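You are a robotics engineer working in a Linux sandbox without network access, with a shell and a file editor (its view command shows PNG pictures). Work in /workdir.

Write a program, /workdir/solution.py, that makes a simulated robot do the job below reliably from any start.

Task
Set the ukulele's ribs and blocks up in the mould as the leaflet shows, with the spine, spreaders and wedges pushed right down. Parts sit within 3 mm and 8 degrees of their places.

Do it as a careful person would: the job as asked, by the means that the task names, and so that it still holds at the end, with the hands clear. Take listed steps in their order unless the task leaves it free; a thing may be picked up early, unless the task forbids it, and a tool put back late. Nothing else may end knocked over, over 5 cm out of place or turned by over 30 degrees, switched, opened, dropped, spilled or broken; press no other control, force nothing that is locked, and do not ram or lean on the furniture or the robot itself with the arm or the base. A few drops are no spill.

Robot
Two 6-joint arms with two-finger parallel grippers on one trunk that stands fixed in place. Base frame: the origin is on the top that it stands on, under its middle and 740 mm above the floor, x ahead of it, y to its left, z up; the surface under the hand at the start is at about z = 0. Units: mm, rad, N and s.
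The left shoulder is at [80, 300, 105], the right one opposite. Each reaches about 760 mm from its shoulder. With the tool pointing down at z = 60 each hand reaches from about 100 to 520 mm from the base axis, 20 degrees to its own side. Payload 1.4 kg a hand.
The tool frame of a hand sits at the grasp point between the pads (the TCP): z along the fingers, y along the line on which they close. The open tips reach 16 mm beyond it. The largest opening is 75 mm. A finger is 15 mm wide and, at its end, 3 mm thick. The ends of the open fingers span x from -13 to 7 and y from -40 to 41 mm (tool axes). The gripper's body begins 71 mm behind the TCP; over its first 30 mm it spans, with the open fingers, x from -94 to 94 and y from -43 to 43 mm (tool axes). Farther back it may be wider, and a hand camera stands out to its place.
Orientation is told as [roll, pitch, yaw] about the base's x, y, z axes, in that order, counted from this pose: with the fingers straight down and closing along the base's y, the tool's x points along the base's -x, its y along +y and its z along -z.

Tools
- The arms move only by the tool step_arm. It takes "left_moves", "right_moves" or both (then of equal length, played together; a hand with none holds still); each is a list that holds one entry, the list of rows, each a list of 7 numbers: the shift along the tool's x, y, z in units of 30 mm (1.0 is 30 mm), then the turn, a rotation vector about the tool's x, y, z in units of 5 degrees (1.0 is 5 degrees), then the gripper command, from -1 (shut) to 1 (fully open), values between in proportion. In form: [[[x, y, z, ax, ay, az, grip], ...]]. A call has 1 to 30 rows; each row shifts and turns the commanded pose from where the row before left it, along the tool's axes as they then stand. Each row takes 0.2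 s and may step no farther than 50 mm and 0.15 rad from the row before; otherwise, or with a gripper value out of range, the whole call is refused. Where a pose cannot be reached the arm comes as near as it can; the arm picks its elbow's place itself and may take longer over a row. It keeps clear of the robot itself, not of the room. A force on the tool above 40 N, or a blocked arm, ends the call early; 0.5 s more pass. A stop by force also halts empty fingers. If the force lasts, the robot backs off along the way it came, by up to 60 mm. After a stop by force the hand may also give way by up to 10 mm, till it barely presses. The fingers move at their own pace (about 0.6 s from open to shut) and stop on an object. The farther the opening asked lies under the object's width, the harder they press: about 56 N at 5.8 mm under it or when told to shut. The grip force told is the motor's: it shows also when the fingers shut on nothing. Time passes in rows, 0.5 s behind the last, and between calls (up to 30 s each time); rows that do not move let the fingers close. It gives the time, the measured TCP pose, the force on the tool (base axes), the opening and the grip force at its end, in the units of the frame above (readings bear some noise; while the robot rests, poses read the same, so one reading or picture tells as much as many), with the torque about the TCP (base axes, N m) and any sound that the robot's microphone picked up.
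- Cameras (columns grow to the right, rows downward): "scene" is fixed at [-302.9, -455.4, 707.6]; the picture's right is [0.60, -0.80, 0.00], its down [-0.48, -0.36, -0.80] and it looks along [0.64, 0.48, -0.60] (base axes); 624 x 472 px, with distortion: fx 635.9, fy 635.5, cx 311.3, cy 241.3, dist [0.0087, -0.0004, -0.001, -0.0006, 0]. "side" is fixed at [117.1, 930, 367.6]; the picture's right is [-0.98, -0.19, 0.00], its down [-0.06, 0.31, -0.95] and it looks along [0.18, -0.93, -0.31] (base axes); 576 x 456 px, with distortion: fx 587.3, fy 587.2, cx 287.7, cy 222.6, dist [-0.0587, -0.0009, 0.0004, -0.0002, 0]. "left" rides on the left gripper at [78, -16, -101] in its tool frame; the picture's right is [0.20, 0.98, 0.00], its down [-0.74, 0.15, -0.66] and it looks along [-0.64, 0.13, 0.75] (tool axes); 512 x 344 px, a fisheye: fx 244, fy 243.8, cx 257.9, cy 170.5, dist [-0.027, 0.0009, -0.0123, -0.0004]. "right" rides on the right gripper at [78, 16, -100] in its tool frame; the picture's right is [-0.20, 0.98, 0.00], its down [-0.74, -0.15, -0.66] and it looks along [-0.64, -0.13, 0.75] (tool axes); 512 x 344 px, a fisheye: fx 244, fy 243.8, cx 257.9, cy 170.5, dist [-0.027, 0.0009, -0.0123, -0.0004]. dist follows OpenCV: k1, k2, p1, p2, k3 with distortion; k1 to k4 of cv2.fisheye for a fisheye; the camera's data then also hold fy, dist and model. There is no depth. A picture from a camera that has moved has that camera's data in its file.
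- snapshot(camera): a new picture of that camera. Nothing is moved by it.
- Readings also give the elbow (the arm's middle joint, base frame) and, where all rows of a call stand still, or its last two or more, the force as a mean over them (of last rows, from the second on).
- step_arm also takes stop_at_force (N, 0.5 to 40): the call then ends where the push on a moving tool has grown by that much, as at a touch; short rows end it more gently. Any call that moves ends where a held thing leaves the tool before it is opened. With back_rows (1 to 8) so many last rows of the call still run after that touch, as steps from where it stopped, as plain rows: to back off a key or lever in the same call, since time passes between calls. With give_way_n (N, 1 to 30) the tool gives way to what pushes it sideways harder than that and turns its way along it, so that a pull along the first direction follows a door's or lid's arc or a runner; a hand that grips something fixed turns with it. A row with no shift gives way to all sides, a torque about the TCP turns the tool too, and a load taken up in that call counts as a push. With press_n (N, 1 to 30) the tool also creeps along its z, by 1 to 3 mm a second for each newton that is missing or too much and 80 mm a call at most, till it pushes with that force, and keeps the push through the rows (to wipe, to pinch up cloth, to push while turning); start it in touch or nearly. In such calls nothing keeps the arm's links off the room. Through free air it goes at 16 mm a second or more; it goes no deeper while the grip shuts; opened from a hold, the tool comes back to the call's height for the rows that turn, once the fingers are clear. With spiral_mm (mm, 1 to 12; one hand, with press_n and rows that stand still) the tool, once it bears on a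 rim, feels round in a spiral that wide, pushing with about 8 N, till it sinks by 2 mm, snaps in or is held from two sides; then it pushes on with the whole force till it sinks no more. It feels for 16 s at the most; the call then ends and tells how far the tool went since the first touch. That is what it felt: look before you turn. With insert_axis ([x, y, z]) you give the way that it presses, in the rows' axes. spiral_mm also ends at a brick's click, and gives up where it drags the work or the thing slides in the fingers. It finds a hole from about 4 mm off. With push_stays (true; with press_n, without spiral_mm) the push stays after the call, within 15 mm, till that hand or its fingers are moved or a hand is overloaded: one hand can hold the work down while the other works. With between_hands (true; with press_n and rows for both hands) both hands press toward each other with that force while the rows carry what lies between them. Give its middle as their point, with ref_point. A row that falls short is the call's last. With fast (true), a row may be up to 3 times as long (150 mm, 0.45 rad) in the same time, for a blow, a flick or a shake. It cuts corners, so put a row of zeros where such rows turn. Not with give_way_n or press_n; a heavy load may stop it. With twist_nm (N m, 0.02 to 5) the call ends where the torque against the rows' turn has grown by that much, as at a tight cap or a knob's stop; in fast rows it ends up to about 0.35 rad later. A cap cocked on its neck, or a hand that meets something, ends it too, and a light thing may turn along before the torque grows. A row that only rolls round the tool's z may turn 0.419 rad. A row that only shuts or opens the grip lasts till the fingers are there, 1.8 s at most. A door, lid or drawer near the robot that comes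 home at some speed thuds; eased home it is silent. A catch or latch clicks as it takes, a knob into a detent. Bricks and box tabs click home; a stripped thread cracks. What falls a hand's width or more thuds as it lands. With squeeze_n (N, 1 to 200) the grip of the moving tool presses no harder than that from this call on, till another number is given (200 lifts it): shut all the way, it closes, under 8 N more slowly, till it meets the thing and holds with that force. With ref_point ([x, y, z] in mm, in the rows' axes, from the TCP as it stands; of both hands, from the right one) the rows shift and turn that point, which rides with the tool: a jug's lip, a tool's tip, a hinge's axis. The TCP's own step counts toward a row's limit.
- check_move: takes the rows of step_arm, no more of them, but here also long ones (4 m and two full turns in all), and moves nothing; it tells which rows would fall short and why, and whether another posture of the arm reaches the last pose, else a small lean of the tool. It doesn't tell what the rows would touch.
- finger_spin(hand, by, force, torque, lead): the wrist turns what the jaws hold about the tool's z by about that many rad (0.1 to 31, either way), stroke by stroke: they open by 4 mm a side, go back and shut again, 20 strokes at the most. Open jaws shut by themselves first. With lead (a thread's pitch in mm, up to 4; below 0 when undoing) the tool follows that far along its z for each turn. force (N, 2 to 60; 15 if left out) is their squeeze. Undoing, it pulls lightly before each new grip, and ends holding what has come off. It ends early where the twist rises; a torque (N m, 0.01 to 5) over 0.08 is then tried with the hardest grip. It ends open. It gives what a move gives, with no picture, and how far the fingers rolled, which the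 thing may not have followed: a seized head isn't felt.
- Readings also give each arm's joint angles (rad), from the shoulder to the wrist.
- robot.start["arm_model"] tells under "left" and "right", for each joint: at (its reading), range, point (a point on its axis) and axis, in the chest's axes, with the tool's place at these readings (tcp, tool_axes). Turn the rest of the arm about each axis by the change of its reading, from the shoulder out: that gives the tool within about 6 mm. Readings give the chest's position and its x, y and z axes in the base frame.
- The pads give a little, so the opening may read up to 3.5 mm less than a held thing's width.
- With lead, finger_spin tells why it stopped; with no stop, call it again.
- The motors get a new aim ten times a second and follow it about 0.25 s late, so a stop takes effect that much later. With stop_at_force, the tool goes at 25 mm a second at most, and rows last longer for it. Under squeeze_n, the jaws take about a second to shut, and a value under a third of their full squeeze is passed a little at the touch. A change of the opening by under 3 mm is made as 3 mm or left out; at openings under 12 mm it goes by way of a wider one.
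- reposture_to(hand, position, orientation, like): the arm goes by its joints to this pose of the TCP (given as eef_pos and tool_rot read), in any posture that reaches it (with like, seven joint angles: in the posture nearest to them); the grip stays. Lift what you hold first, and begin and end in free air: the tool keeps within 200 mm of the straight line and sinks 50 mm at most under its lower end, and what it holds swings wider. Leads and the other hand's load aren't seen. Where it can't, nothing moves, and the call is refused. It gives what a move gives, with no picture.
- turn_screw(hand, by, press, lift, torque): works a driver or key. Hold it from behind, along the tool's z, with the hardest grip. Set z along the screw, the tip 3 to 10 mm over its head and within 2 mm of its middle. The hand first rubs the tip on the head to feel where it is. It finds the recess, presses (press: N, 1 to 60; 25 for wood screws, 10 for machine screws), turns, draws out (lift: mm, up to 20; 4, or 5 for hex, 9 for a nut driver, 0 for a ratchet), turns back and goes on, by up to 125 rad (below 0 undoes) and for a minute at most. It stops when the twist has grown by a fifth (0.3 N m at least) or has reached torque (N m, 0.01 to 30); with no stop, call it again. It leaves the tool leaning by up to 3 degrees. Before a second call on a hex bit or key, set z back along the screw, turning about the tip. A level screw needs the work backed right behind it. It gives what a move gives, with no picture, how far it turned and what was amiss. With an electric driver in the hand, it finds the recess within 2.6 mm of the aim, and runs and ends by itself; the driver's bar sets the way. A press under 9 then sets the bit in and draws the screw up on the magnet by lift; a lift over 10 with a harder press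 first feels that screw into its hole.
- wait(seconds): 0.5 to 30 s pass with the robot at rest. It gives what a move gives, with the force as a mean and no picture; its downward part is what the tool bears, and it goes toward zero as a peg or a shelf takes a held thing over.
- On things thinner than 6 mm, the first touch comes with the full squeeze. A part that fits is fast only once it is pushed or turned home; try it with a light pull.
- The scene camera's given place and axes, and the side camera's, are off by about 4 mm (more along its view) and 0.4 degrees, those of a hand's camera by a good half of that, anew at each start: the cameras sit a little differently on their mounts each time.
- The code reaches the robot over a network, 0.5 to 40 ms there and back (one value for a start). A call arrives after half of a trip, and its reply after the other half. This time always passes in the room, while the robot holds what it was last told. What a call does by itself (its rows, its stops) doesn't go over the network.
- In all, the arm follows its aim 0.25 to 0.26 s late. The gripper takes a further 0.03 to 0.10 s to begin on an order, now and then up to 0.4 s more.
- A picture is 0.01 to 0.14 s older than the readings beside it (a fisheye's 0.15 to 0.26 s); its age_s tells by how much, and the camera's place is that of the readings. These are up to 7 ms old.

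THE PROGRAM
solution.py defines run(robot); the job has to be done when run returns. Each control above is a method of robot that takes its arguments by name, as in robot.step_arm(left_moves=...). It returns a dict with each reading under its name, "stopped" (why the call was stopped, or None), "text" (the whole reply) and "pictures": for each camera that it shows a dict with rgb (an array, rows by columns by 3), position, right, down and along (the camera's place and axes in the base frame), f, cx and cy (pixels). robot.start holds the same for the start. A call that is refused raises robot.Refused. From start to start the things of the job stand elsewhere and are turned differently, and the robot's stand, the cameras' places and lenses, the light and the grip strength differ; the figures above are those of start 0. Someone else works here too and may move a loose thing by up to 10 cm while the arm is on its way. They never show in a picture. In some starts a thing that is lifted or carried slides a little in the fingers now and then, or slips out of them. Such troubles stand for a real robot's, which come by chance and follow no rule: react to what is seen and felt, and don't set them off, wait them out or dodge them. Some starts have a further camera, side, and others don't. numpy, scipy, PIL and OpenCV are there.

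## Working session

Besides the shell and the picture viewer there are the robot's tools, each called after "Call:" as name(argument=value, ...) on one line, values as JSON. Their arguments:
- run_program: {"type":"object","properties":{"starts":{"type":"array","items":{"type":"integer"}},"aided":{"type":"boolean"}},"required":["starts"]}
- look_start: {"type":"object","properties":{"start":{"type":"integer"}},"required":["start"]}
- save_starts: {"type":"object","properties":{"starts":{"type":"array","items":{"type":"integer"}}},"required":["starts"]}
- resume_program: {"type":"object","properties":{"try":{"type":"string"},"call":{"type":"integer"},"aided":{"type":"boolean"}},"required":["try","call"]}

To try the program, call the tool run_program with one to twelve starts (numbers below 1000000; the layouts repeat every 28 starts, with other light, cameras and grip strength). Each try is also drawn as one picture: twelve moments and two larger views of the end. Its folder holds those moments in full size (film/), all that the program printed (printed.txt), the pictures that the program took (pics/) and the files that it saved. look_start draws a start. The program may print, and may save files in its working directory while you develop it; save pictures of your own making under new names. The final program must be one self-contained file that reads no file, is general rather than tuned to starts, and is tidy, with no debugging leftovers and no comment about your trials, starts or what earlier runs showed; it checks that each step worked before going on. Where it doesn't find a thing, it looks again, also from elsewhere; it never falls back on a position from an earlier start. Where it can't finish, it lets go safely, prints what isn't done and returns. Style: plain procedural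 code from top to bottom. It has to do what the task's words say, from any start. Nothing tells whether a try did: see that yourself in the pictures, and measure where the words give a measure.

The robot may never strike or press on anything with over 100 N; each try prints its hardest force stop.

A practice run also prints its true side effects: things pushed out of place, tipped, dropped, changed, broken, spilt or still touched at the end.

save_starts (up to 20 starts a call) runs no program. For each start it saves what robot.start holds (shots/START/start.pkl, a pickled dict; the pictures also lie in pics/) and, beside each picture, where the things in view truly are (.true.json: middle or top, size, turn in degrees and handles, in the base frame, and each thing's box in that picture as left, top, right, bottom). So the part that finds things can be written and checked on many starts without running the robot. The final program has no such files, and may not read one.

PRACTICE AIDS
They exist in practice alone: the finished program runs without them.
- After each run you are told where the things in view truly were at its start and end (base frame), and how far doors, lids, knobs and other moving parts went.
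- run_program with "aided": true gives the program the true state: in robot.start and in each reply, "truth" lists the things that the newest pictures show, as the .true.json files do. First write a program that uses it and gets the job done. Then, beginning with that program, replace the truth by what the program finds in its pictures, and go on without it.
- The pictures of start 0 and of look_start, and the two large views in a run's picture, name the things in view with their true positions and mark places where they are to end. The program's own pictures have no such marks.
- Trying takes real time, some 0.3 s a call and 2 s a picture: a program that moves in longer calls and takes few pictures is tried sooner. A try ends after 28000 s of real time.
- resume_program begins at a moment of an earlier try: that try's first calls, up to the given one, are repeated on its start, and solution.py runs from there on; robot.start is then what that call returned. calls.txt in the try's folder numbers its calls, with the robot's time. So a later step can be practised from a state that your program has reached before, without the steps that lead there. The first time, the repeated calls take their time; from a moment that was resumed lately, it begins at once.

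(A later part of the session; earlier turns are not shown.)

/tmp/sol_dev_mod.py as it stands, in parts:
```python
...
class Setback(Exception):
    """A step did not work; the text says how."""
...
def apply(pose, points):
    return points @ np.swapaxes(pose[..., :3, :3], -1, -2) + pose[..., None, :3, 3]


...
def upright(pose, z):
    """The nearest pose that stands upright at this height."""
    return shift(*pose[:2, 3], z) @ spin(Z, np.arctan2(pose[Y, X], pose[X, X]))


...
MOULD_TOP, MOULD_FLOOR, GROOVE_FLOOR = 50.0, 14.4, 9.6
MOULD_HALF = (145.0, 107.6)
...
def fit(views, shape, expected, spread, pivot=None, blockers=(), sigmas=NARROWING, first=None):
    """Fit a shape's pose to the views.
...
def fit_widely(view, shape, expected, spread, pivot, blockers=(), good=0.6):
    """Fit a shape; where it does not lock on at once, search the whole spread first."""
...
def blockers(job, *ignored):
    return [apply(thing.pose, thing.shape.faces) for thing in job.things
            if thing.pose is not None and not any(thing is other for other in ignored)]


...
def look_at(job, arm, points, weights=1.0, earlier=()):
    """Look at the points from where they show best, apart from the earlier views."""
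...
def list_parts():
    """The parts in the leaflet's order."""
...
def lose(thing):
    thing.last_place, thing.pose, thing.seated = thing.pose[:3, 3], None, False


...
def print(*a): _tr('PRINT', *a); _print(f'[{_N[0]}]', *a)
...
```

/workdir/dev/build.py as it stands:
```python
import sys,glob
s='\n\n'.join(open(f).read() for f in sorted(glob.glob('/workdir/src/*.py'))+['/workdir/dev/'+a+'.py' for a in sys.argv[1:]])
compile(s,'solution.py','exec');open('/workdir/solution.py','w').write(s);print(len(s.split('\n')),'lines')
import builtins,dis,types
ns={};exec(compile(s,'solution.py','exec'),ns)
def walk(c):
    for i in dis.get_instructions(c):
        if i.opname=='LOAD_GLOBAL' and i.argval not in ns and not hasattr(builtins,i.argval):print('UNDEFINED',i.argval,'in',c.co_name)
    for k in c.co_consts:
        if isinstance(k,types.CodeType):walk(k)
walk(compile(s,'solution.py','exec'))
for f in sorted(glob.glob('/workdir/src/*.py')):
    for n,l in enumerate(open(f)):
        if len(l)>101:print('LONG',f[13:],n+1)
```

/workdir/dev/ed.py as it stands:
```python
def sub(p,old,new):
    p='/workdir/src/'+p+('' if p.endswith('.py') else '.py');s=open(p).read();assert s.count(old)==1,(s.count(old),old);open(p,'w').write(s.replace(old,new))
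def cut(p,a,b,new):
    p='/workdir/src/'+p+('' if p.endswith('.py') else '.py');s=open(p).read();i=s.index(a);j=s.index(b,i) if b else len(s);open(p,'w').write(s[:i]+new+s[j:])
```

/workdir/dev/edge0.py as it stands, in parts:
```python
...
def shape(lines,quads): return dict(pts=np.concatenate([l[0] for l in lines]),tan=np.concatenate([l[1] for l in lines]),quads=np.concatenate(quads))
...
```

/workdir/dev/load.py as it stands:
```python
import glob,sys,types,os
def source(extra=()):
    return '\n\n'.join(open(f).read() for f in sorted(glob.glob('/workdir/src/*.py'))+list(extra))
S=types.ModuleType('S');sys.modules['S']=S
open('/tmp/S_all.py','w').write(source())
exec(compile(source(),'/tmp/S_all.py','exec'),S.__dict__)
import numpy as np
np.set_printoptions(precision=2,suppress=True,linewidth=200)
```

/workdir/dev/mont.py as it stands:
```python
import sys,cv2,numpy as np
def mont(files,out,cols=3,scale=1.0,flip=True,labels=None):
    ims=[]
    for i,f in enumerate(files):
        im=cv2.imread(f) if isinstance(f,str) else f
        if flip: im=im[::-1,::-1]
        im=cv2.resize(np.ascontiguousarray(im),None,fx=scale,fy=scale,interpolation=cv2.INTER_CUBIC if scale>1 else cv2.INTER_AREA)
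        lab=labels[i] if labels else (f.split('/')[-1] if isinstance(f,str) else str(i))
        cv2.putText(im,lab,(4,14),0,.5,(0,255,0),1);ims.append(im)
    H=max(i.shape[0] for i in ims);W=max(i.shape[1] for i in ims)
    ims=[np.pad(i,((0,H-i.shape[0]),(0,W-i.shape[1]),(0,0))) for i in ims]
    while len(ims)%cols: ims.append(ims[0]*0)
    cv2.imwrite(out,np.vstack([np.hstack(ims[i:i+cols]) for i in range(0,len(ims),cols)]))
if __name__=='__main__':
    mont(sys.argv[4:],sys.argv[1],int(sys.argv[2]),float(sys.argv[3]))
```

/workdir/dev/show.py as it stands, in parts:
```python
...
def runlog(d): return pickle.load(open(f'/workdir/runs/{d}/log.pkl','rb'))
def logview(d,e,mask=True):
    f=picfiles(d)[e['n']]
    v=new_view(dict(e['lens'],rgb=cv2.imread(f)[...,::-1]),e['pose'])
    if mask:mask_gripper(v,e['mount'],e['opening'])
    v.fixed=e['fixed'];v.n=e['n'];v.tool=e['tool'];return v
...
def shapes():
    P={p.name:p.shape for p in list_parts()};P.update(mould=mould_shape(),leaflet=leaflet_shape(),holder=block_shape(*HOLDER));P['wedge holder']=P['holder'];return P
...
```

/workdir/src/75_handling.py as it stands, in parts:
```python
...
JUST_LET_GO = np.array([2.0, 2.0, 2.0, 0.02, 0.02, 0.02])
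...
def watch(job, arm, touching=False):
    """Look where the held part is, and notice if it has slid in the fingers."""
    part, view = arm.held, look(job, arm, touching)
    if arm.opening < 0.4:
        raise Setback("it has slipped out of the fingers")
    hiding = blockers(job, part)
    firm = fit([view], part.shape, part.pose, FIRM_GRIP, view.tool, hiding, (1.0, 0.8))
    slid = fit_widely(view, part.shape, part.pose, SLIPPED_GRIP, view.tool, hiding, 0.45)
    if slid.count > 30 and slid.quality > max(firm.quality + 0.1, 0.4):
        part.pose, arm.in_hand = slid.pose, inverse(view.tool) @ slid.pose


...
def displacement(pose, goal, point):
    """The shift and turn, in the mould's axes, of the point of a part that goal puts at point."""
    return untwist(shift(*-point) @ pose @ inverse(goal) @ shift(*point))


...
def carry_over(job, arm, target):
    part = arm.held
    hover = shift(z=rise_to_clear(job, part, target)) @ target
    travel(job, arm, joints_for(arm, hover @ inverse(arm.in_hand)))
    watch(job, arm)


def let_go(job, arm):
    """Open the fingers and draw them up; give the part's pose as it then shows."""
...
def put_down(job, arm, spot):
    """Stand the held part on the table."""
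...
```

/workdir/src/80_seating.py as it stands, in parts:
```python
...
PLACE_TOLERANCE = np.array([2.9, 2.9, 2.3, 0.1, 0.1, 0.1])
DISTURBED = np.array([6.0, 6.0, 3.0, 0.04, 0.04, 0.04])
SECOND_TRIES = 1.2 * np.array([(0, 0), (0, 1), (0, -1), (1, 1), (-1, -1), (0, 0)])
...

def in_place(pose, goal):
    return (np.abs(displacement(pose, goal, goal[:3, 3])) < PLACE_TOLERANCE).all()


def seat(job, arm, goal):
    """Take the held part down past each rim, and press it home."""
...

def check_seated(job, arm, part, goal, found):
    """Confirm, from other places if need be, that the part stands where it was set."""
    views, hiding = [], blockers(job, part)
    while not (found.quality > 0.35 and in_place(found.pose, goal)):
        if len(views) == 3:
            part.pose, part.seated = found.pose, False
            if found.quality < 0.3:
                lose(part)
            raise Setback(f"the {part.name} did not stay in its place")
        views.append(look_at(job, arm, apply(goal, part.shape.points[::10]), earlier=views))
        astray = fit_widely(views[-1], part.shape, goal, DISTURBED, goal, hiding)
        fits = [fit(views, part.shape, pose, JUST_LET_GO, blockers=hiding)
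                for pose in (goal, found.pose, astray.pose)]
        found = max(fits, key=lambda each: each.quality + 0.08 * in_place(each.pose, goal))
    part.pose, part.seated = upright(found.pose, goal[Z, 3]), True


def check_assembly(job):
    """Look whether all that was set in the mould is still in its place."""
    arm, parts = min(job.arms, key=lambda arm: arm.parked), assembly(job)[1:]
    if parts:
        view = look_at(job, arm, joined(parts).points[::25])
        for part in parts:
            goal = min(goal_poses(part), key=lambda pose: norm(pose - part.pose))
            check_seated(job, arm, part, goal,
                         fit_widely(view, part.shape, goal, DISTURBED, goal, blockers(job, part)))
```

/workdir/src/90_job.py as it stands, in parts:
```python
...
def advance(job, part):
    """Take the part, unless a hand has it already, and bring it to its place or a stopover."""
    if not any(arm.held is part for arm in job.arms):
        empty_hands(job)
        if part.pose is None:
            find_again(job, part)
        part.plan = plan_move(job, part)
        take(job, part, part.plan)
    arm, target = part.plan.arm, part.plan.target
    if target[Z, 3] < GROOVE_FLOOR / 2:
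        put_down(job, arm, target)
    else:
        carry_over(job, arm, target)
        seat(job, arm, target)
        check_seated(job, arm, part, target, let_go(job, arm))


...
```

```bash
cd /workdir; for d in runs/042* runs/043*; do cut -c1-130 $d/trace.txt | grep -v "check \|^.*PLAN" | head -90; done
```

```text
[299] == checkpoint t 525.6 short spreader
[311]    watch -223.5 -271.3  32.7   0.3   0.2 -15.5 q0.00/0 FREE op15.2 [-3  8 -3] ih 
[311] TAKEN short spreader off plan  -3.1  -0.0  -2.2   0.0   0.3  -0.4 op 15.2
[313]    watch  -0.2   2.7  63.3   3.1  -0.3   0.1 q0.57/1319 op15.2 [-1  0  1] ih  -3.0  -0.2  -1.4   0.0   3.1  -0.2
[313]   gate rise 54.8 aside [0. 0.]
[315]    watch  -0.5   1.0  59.0   0.3  -0.1  -0.1 q0.55/1310 op15.2 [ 5 -2  2] ih 
[317]    watch   1.6  -1.7  47.0  -0.4  -0.2  -0.3 q0.55/1295 op15.2 [ 0 -1  2] ih 
[317]   -> passed
[317]   gate rise 37.3 aside [0. 1.]
[319]    watch  -3.1   0.1  41.9   3.8   0.3   0.1 q0.54/1314 op15.2 [-5  4 -3] ih 
[321]    watch  -3.3   0.2  42.6   4.0   0.4  -0.0 q0.54/1319 op15.2 [-5  0 -2] ih 
[323]    watch  -1.3   1.4  44.7   3.9   0.3  -0.0 q0.50/1304 FREE op15.2 [-6  0 -3] ih 
[325]    watch   1.4   1.0  35.6   3.6  -0.2  -0.5 q0.50/1283 op15.2 [ 0 -4  3] ih 
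[329]    watch  -1.0  -0.3  24.5   0.0   0.4  -0.2 q0.57/1180 op15.2 [ 5 -2  1] ih 
[329]   -> passed
[329]   gate rise 17.3 aside [1.8 0. ]
[331]    watch   1.0  -0.0  22.1  -0.0  -6.5   0.1 q0.56/1158 op15.2 [ 5 -1  0] ih 
[333]    watch   1.1   0.1  20.9   0.0  -6.5  -0.3 q0.56/1149 op15.2 [-6  3 -1] ih 
[335]    watch   1.1  -0.0  20.7   0.1  -6.4  -0.2 q0.55/1153 op15.2 [-5  3 -2] ih 
[337]    watch   1.0  -0.1  20.8   0.1  -6.4  -0.0 q0.55/1155 op15.2 [-6  1 -1] ih 
[339]    watch   1.1  -0.2  17.4  -0.0  -6.5  -0.1 q0.56/1127 op15.2 [ 0 -2  9] ih 
[343]    watch  -1.3   0.1   3.3  -0.0   0.6  -0.5 q0.56/1015 op15.2 [-4  1 -2] ih 
[343]   -> passed
[347]    watch  -0.8   0.5   1.0  -0.5  -0.4  -0.4 q0.57/980 op15.2 [ 3 -3  4] ih 
[350] LETGO q0.73/58  22.4   1.1  14.5  -0.2  -0.5 -90.4
[350] SEATED short spreader  -0.1   1.1   0.0   0.0   0.0  -0.4 t 591.8
[351] == checkpoint t 584.4 medium spreader
[364]    watch -181.6 275.6  29.3  -0.4  -0.2  89.4 q0.74/386 op15.2 [ 1  0 -4] ih 
[364] TAKEN medium spreader off plan  -0.8  -0.1  -1.4   0.0   0.0  -0.7 op 15.2
[366]    watch  -4.1  -6.1  58.9   0.4   1.0  -1.0 q0.61/1219 op15.2 [-5  2 -2] ih 
[366]   gate rise 54.8 aside [0. 0.]
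[368]    watch  -1.1  -3.2  57.2   0.1   0.3  -0.6 q0.61/1196 op15.2 [ 7 -4  3] ih 
[370]    watch  -1.6  -0.9  57.6  -0.0   0.1   0.3 q0.62/1202 op15.2 [ 6 -3  2] ih 
[372]    watch  -0.4   1.2  57.7  -0.1   0.1   0.3 q0.62/1187 op15.2 [-5  2 -3] ih 
[374]    watch   0.8  -0.1  45.6  -0.2  -0.1  -0.3 q0.60/1160 op15.2 [0 0 2] ih 
[374]   -> passed
[374]   gate rise 37.3 aside [0. 1.]
[376]    watch   0.4   0.4  42.3   3.3  -0.1  -0.0 q0.61/1177 op15.2 [-6  4 -4] ih 
[378]    watch   2.6   1.6  36.5   3.6  -0.5   0.4 q0.55/1148 op15.2 [ 6 -5  2] ih 
[382]    watch  -2.9  -2.0  21.0   0.0   1.0  -0.6 q0.62/1030 op15.2 [ 6 -3  2] ih 
[382]   -> passed
[382]   gate rise 17.3 aside [1.8 0. ]
[384]    watch   0.9  -0.2  21.6  -0.0  -6.9  -0.0 q0.64/979 op15.2 [ 6 -1  1] ih 
[386]    watch   0.9  -0.0  21.6   0.0  -6.8  -0.3 q0.63/981 op15.2 [-6  0 -2] ih 
[388]    watch   1.3   0.3  21.0   0.1  -6.7  -0.2 q0.62/974 op15.2 [-6  1 -1] ih 
[390]    watch   1.4   1.5  21.3   0.3  -6.5   0.4 q0.62/974 op15.2 [-7  1 -1] ih  -1.2   0.2   0.8  -0.1   0.2   0.5
[392]    watch   1.5   1.5  16.6   0.3  -6.6  -0.0 q0.63/893 op15.2 [-2 -1  6] ih 
[396]    watch  -1.8   1.2   2.5  -0.0   1.0  -0.1 q0.65/803 op15.2 [-6  2 -2] ih 
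[396]   -> passed
[400]    watch  -0.8   1.0   0.1   0.1   0.1   0.4 q0.64/763 op15.2 [-7  3  1] ih 
[403] LETGO q0.82/71  67.6   1.0  15.2   0.1   0.2 -89.5
[403] SEATED medium spreader  -0.9   1.0   0.0   0.0   0.0   0.5 t 647.4
[403] == checkpoint t 647.4 neck wedge
[413]    watch -26.2 -150.9  36.2   0.1  -0.1   0.8 q0.69/665 op13.1 [-6  7 -4] ih 
[413] TAKEN neck wedge off plan  -1.8   0.5  -3.1   0.3   0.4  -0.4 op 13.1
[415]    watch   0.2   1.6  76.4   0.3   0.7   0.1 q0.71/392 op13.1 [-1  0  2] ih 
[415]   gate rise 71.4 aside [-4.  0.]
[417]    watch  -5.5   1.3  77.1  -0.1  -0.0   0.2 q0.69/408 op13.1 [ 6 -3  3] ih 
[419]    watch  -4.8   1.6  65.2   0.1  -0.0   0.2 q0.70/458 op13.1 [ 6 -3  3] ih 
[419]   -> passed
[419]   gate rise 39.6 aside [0.5 2. ]
[421]    watch   0.7   2.4  43.0   5.7  -3.0  -0.2 q0.70/512 op13.1 [0 0 1] ih 
[423]    watch   3.0   2.4  32.1   6.7  -3.4   0.0 q0.67/543 op13.1 [ 5 -4  3] ih 
[423]   -> passed
[423]   gate rise 4.8 aside [0.  2.2]
[425]    watch  -0.9   3.3   8.0  11.5   0.1   0.1 q0.68/635 op13.1 [-4  6 -2] ih 
[427]    watch  -0.8   3.0   3.4  11.1  -0.2   0.3 q0.68/630 op13.1 [ 5 -5  2] ih 
[431]    watch   0.2  -2.1  -0.4  -0.5   0.5  -0.3 q0.67/601 op13.1 [ 5 -1  4] ih 
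[431]   -> passed
[435]    watch  -0.8  -1.1  -0.4   0.1   0.4  -0.5 q0.67/600 op13.1 [ 2  0 -2] ih 
[438] LETGO q0.73/72  90.3  -0.1   9.2   0.0   0.3  -0.3
[438] SEATED neck wedge  -0.7  -0.1   0.0   0.0   0.0  -0.3 t 692.1
[438] == checkpoint t 692.1 tail wedge
[448]    watch 155.7 151.9  38.7   0.1   0.3   4.2 q0.67/583 op13.1 [-5  2 -3] ih 
[448] TAKEN tail wedge off plan   1.9   0.0   2.2   0.0  -0.1   0.2 op 13.1
[450]    watch  -6.0   1.0  84.1   0.7   0.7  -0.2 q0.68/847 op12.9 [1 0 2] ih 
[450]   gate rise 71.4 aside [4. 0.]
[452]    watch   2.9   1.0  73.3   0.1   0.4  -0.5 q0.68/870 op12.9 [-1 -1  2] ih 
[454]    watch   3.9   1.9  63.4   0.2   0.3   0.1 q0.68/877 op12.9 [ 3 -2  2] ih 
[454]   -> passed
[454]   gate rise 39.6 aside [-0.5  2. ]
[456]    watch   1.6  -0.3  44.9   5.6   2.4   0.4 q0.68/886 op12.9 [-2  5 -4] ih 
[458]    watch   0.9   0.6  45.1   5.8   2.6   0.0 q0.69/883 op12.9 [-3  4 -4] ih 
[460]    watch  -5.4   1.9  33.4   6.0   4.4  -0.3 q0.65/863 op12.9 [ 4 -3  2] ih 
[460]   -> passed
[460]   gate rise 4.8 aside [0.  2.2]
[462]    watch  -1.3   2.0   8.4  11.0   0.5   0.2 q0.66/798 op12.9 [0 1 2] ih 
[464]    watch  -1.3   3.4   4.8  11.1   0.1  -0.2 q0.66/767 op12.9 [ 2 -3  5] ih 
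[468]    watch  -1.0  -1.6   0.6  -0.2   0.1  -0.1 q0.67/785 op13.1 [2 0 5] ih 
[468]   -> passed
[472]    watch  -1.0  -1.4   0.6  -0.6  -0.3  -0.2 q0.67/766 op13.1 [ 2 -4  5] ih 
[475] LETGO q0.59/45 -92.8  -1.3  10.1   0.3   0.7 179.9
[475] SEATED tail wedge  -0.1  -1.3   0.0   0.0   0.0  -0.1 t 736.1
[475] CHECK_ASSEMBLY
[477] SEATED left rib   0.2  -0.7   0.0   0.0   0.0  -0.2 t 740.8
[477] SEATED right rib  -0.4  -1.5   0.0   0.0   0.0  -0.0 t 740.8
[477] SEATED neck block   1.1  -1.1   0.0   0.0   0.0  -1.6 t 740.8
[477] SEATED tail block  -0.8  -1.1   0.0   0.0   0.0  -0.7 t 740.8
[477] SEATED spine  -0.0  -2.4   0.0   0.0   0.0   0.2 t 740.8
[477] SEATED long spreader   0.5   1.2   0.0   0.0   0.0   0.3 t 740.8
[477] SEATED short spreader  -0.4   0.4   0.0   0.0   0.0   0.2 t 740.8
[477] SEATED medium spreader  -0.5   0.5   0.0   0.0   0.0   0.4 t 740.8
[479] SEATED neck wedge   0.0  -2.1   0.0   0.0   0.0  -0.3 t 744.8
[479] SEATED tail wedge   0.7  -2.5   0.0   0.0   0.0  -0.3 t 744.8
[479] ASSEMBLY OK
[481] PRINT All parts are in their places.
```

```bash
cd /workdir/dev; cat > /tmp/q.py <<'E'
from show import *
import collections
P=list_parts();H=shapes();R=collections.defaultdict(list)
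for d in ['036_start95','036_start98','036_start106','036_start107','035_start92']:
    L=runlog(d)
    V=[e for e in L['views'] if e['fixed'] and e['held'] is None and e['count']>250]
    for e in V:
        T=dict((k,t) for k,t in e['things'] if t is not None)
        inm=[p.name for p in P if p.name in T and np.abs(T[p.name][:2,3]-p.goal[:2,3]).max()<6]
        if len(inm)==10 or len(T)<12: continue
        p=P[len(inm)]
        v=logview(d,e)
        B=[apply(t,H[k].faces) for k,t in T.items() if k!=p.name]
        f=fit_widely(v,p.shape,p.goal,DISTURBED,p.goal,B)
        if f.count>25: R[p.name].append((round(f.quality,2),int(f.count),bool(in_place(f.pose,p.goal))))
for p in P:
    r=sorted(R[p.name],reverse=True);print(p.name,len(r),r[:4],'inplace:',[x[:2] for x in r if x[2]][:4])
E
PYTHONPATH=.:$PYTHONPATH python3 /tmp/q.py; grep -h "  check " ../runs/04[23]*/trace.txt ../runs/03[789]*/trace.txt | cut -c1-90 | head -30
```

```text
left rib 14 [(np.float64(0.45), 86, False), (np.float64(0.3), 89, False), (np.float64(0.21), 87, False), (np.float64(0.18), 105, False)] inplace: [(np.float64(0.09), 77), (np.float64(0.08), 76)]
right rib 20 [(np.float64(0.24), 85, False), (np.float64(0.22), 106, False), (np.float64(0.22), 102, False), (np.float64(0.21), 97, False)] inplace: [(np.float64(0.16), 104), (np.float64(0.12), 93)]
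neck block 6 [(np.float64(0.29), 88, False), (np.float64(0.27), 111, True), (np.float64(0.21), 79, False), (np.float64(0.21), 57, False)] inplace: [(np.float64(0.27), 111)]
tail block 2 [(np.float64(0.26), 34, False), (np.float64(0.25), 40, False)] inplace: []
spine 14 [(np.float64(0.35), 156, False), (np.float64(0.34), 208, False), (np.float64(0.34), 162, False), (np.float64(0.34), 158, False)] inplace: [(np.float64(0.3), 216), (np.float64(0.23), 70)]
long spreader 5 [(np.float64(0.17), 182, False), (np.float64(0.12), 262, True), (np.float64(0.12), 218, False), (np.float64(0.12), 159, False)] inplace: [(np.float64(0.12), 262)]
short spreader 5 [(np.float64(0.2), 192, True), (np.float64(0.2), 29, False), (np.float64(0.18), 208, False), (np.float64(0.16), 179, False)] inplace: [(np.float64(0.2), 192)]
medium spreader 9 [(np.float64(0.36), 76, False), (np.float64(0.23), 131, False), (np.float64(0.21), 35, True), (np.float64(0.2), 111, False)] inplace: [(np.float64(0.21), 35), (np.float64(0.17), 35), (np.float64(0.16), 42), (np.float64(0.15), 158)]
neck wedge 14 [(np.float64(0.43), 88, False), (np.float64(0.43), 59, False), (np.float64(0.4), 86, False), (np.float64(0.4), 85, False)] inplace: []
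tail wedge 0 [] inplace: []
[350]   check short spreader q0.73/58  -0.1   1.1   0.1  -0.5  -0.2  -0.4
[403]   check medium spreader q0.82/71  -0.9   1.0   0.8   0.2   0.0   0.5
[438]   check neck wedge q0.73/72  -0.7  -0.1  -0.4   0.0   0.3  -0.3
[475]   check tail wedge q0.59/45  -0.1  -1.3   0.5  -0.5   0.2  -0.1
[477]   check left rib q0.73/151   0.2  -0.7  -0.8  -0.6   0.1  -0.2
[477]   check right rib q0.68/124  -0.4  -1.5  -0.9  -1.3   0.1  -0.0
[477]   check neck block q0.55/74   1.1  -1.1  -0.7  -1.2  -0.8  -1.6
[477]   check tail block q0.59/84  -0.8  -1.1  -0.3  -1.6   0.7  -0.7
[477]   check spine q0.68/203  -0.0  -2.4  -2.0  -2.5  -0.6   0.2
[477]   check long spreader q0.85/164   0.5   1.2   2.0  -0.1   0.0   0.3
[477]   check short spreader q0.74/122  -0.4   0.4   1.1  -0.5  -0.2   0.2
[477]   check medium spreader q0.68/109  -0.5   0.5   1.1   0.1  -0.5   0.4
[477]   check neck wedge q0.50/80   0.2  -0.5  -2.4  -0.4   0.4  -0.3
[479]   check tail wedge q0.56/93   0.7  -2.5  -2.0  -1.0  -0.0  -0.3
[101]   check left rib q0.67/193   0.3   0.0   0.4  -0.1   0.2  -0.4
[146]   check left rib q0.60/292  -0.0  -0.1   0.5   1.1  -0.2  -0.3
[185]   check left rib q0.62/251  -0.0   0.2   0.4   0.9   0.2  -0.1
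[225]   check left rib q0.60/256  -0.0   0.4   0.5   1.4   0.3   0.1
[265]   check left rib q0.60/252   0.2   0.2   0.5   1.0   0.3  -0.0
[306]   check left rib q0.61/251   0.3   0.6   0.2   1.2   0.5   0.1
[347]   check left rib q0.60/247   0.1   0.4   0.6   1.0   0.5   0.1
[388]   check left rib q0.61/254   0.3  -0.3   1.3   1.0   0.1  -0.2
[377]   check short spreader q0.76/79  -0.5   0.2  -0.4  -0.4  -0.1  -0.4
```

```bash
cd /workdir/dev; cat > /tmp/e1.py <<'E'
from ed import *
s=open('/workdir/src/80_seating.py').read()
s=s[:s.index('def check_seated')]+'''def check_seated(job, arm, part, goal, found):
    """Confirm, from other places if need be, that the part stands where it was set. The more
    views it takes, the harder it is to measure, and the more is allowed for that."""
    views, hiding = [], blockers(job, part)
    while not (found.quality > 0.38 and in_place(found.pose, goal, 1 + 0.13 * len(views))):
        if len(views) == 3:
            part.pose, part.seated = found.pose, False
            if found.quality < 0.42:
                lose(part)
            raise Setback(f"the {part.name} is not in its place")
        views.append(look_at(job, arm, apply(goal, part.shape.points[::10]), earlier=views))
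        astray = fit_widely(views[-1], part.shape, goal, DISTURBED, goal, hiding)
        fits = [fit(views, part.shape, pose, JUST_LET_GO, blockers=hiding)
                for pose in (goal, found.pose, astray.pose)]
        found = max(fits, key=lambda each: each.quality + 0.08 * in_place(each.pose, goal))
    part.pose, part.seated = upright(found.pose, goal[Z, 3]), True


def over_mould(place):
    return place is not None and (np.abs(place[:2]) < MOULD_HALF).all()


def check_assembly(job):
    """Look whether all that was set or let go in the mould is in its place."""
    arm = min(job.arms, key=lambda arm: arm.parked)
    parts = [part for part in job.parts if part is not arm.held
             and over_mould(part.last_place if part.pose is None else part.pose[:3, 3])]
    if parts:
        view = look_at(job, arm, np.vstack([apply(p.goal, p.shape.points[::25]) for p in parts]))
        for part in parts:
            found = fit_widely(view, part.shape, part.goal, DISTURBED, part.goal,
                               blockers(job, part))
            check_seated(job, arm, part, part.goal, found)
'''
open('/workdir/src/80_seating.py','w').write(s)
sub('80_seating','''def in_place(pose, goal):
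    return (np.abs(displacement(pose, goal, goal[:3, 3])) < PLACE_TOLERANCE).all()''','''def in_place(pose, goal, allowance=1.0):
    return (np.abs(displacement(pose, goal, goal[:3, 3])) < allowance * PLACE_TOLERANCE).all()''')
sub('80_seating','DISTURBED = np.array([6.0, 6.0, 3.0, 0.04, 0.04, 0.04])','DISTURBED = np.array([6.0, 6.0, 5.0, 0.04, 0.04, 0.04])')
sub('90_job','''    if target[Z, 3] < GROOVE_FLOOR / 2:
        put_down(job, arm, target)
    else:
        carry_over(job, arm, target)
        seat(job, arm, target)
        check_seated(job, arm, part, target, let_go(job, arm))
''','''    if over_mould(target[:3, 3]):
        carry_over(job, arm, target)
        seat(job, arm, target)
        check_seated(job, arm, part, target, let_go(job, arm))
    else:
        put_down(job, arm, target)
''')
sub('90_job','''        if arm.opening < 0.4:
''','''        if arm.opening < 0.4 or "left the tool" in str(job.reply["stopped"]):
''')
E
PYTHONPATH=.:$PYTHONPATH python3 /tmp/e1.py; cd ..; python3 dev/build.py tail full; grep -n "STOP" -A3 runs/029_start56/printed.txt | cut -c1-250 | head
```

```text
2175 lines
1:[276]    [276] STOP stopped in row 5 (left hand): the held thing left the tool; the commanded pose is now the measured one
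2-[276] Trouble with the long spreader: stopped in row 5 (left hand): the held thing left the tool; the commanded pose is now the measured one.
3-[330]    [330] REACH t: 534.8 left_eef_pos: [137.9, 455.6, 167.5] left_tool_rot: [-0.004, -0.393, 1.108] left_wrist_force: [1.8, 1.3, 2.4] left_wrist_torque: [0.1, 0.04, -0.02] left_opening: 24.4 left_grip_force: 0.1 left
4-
numpy/linalg/_linalg.py:2431: RuntimeWarning: invalid value encountered in det
```

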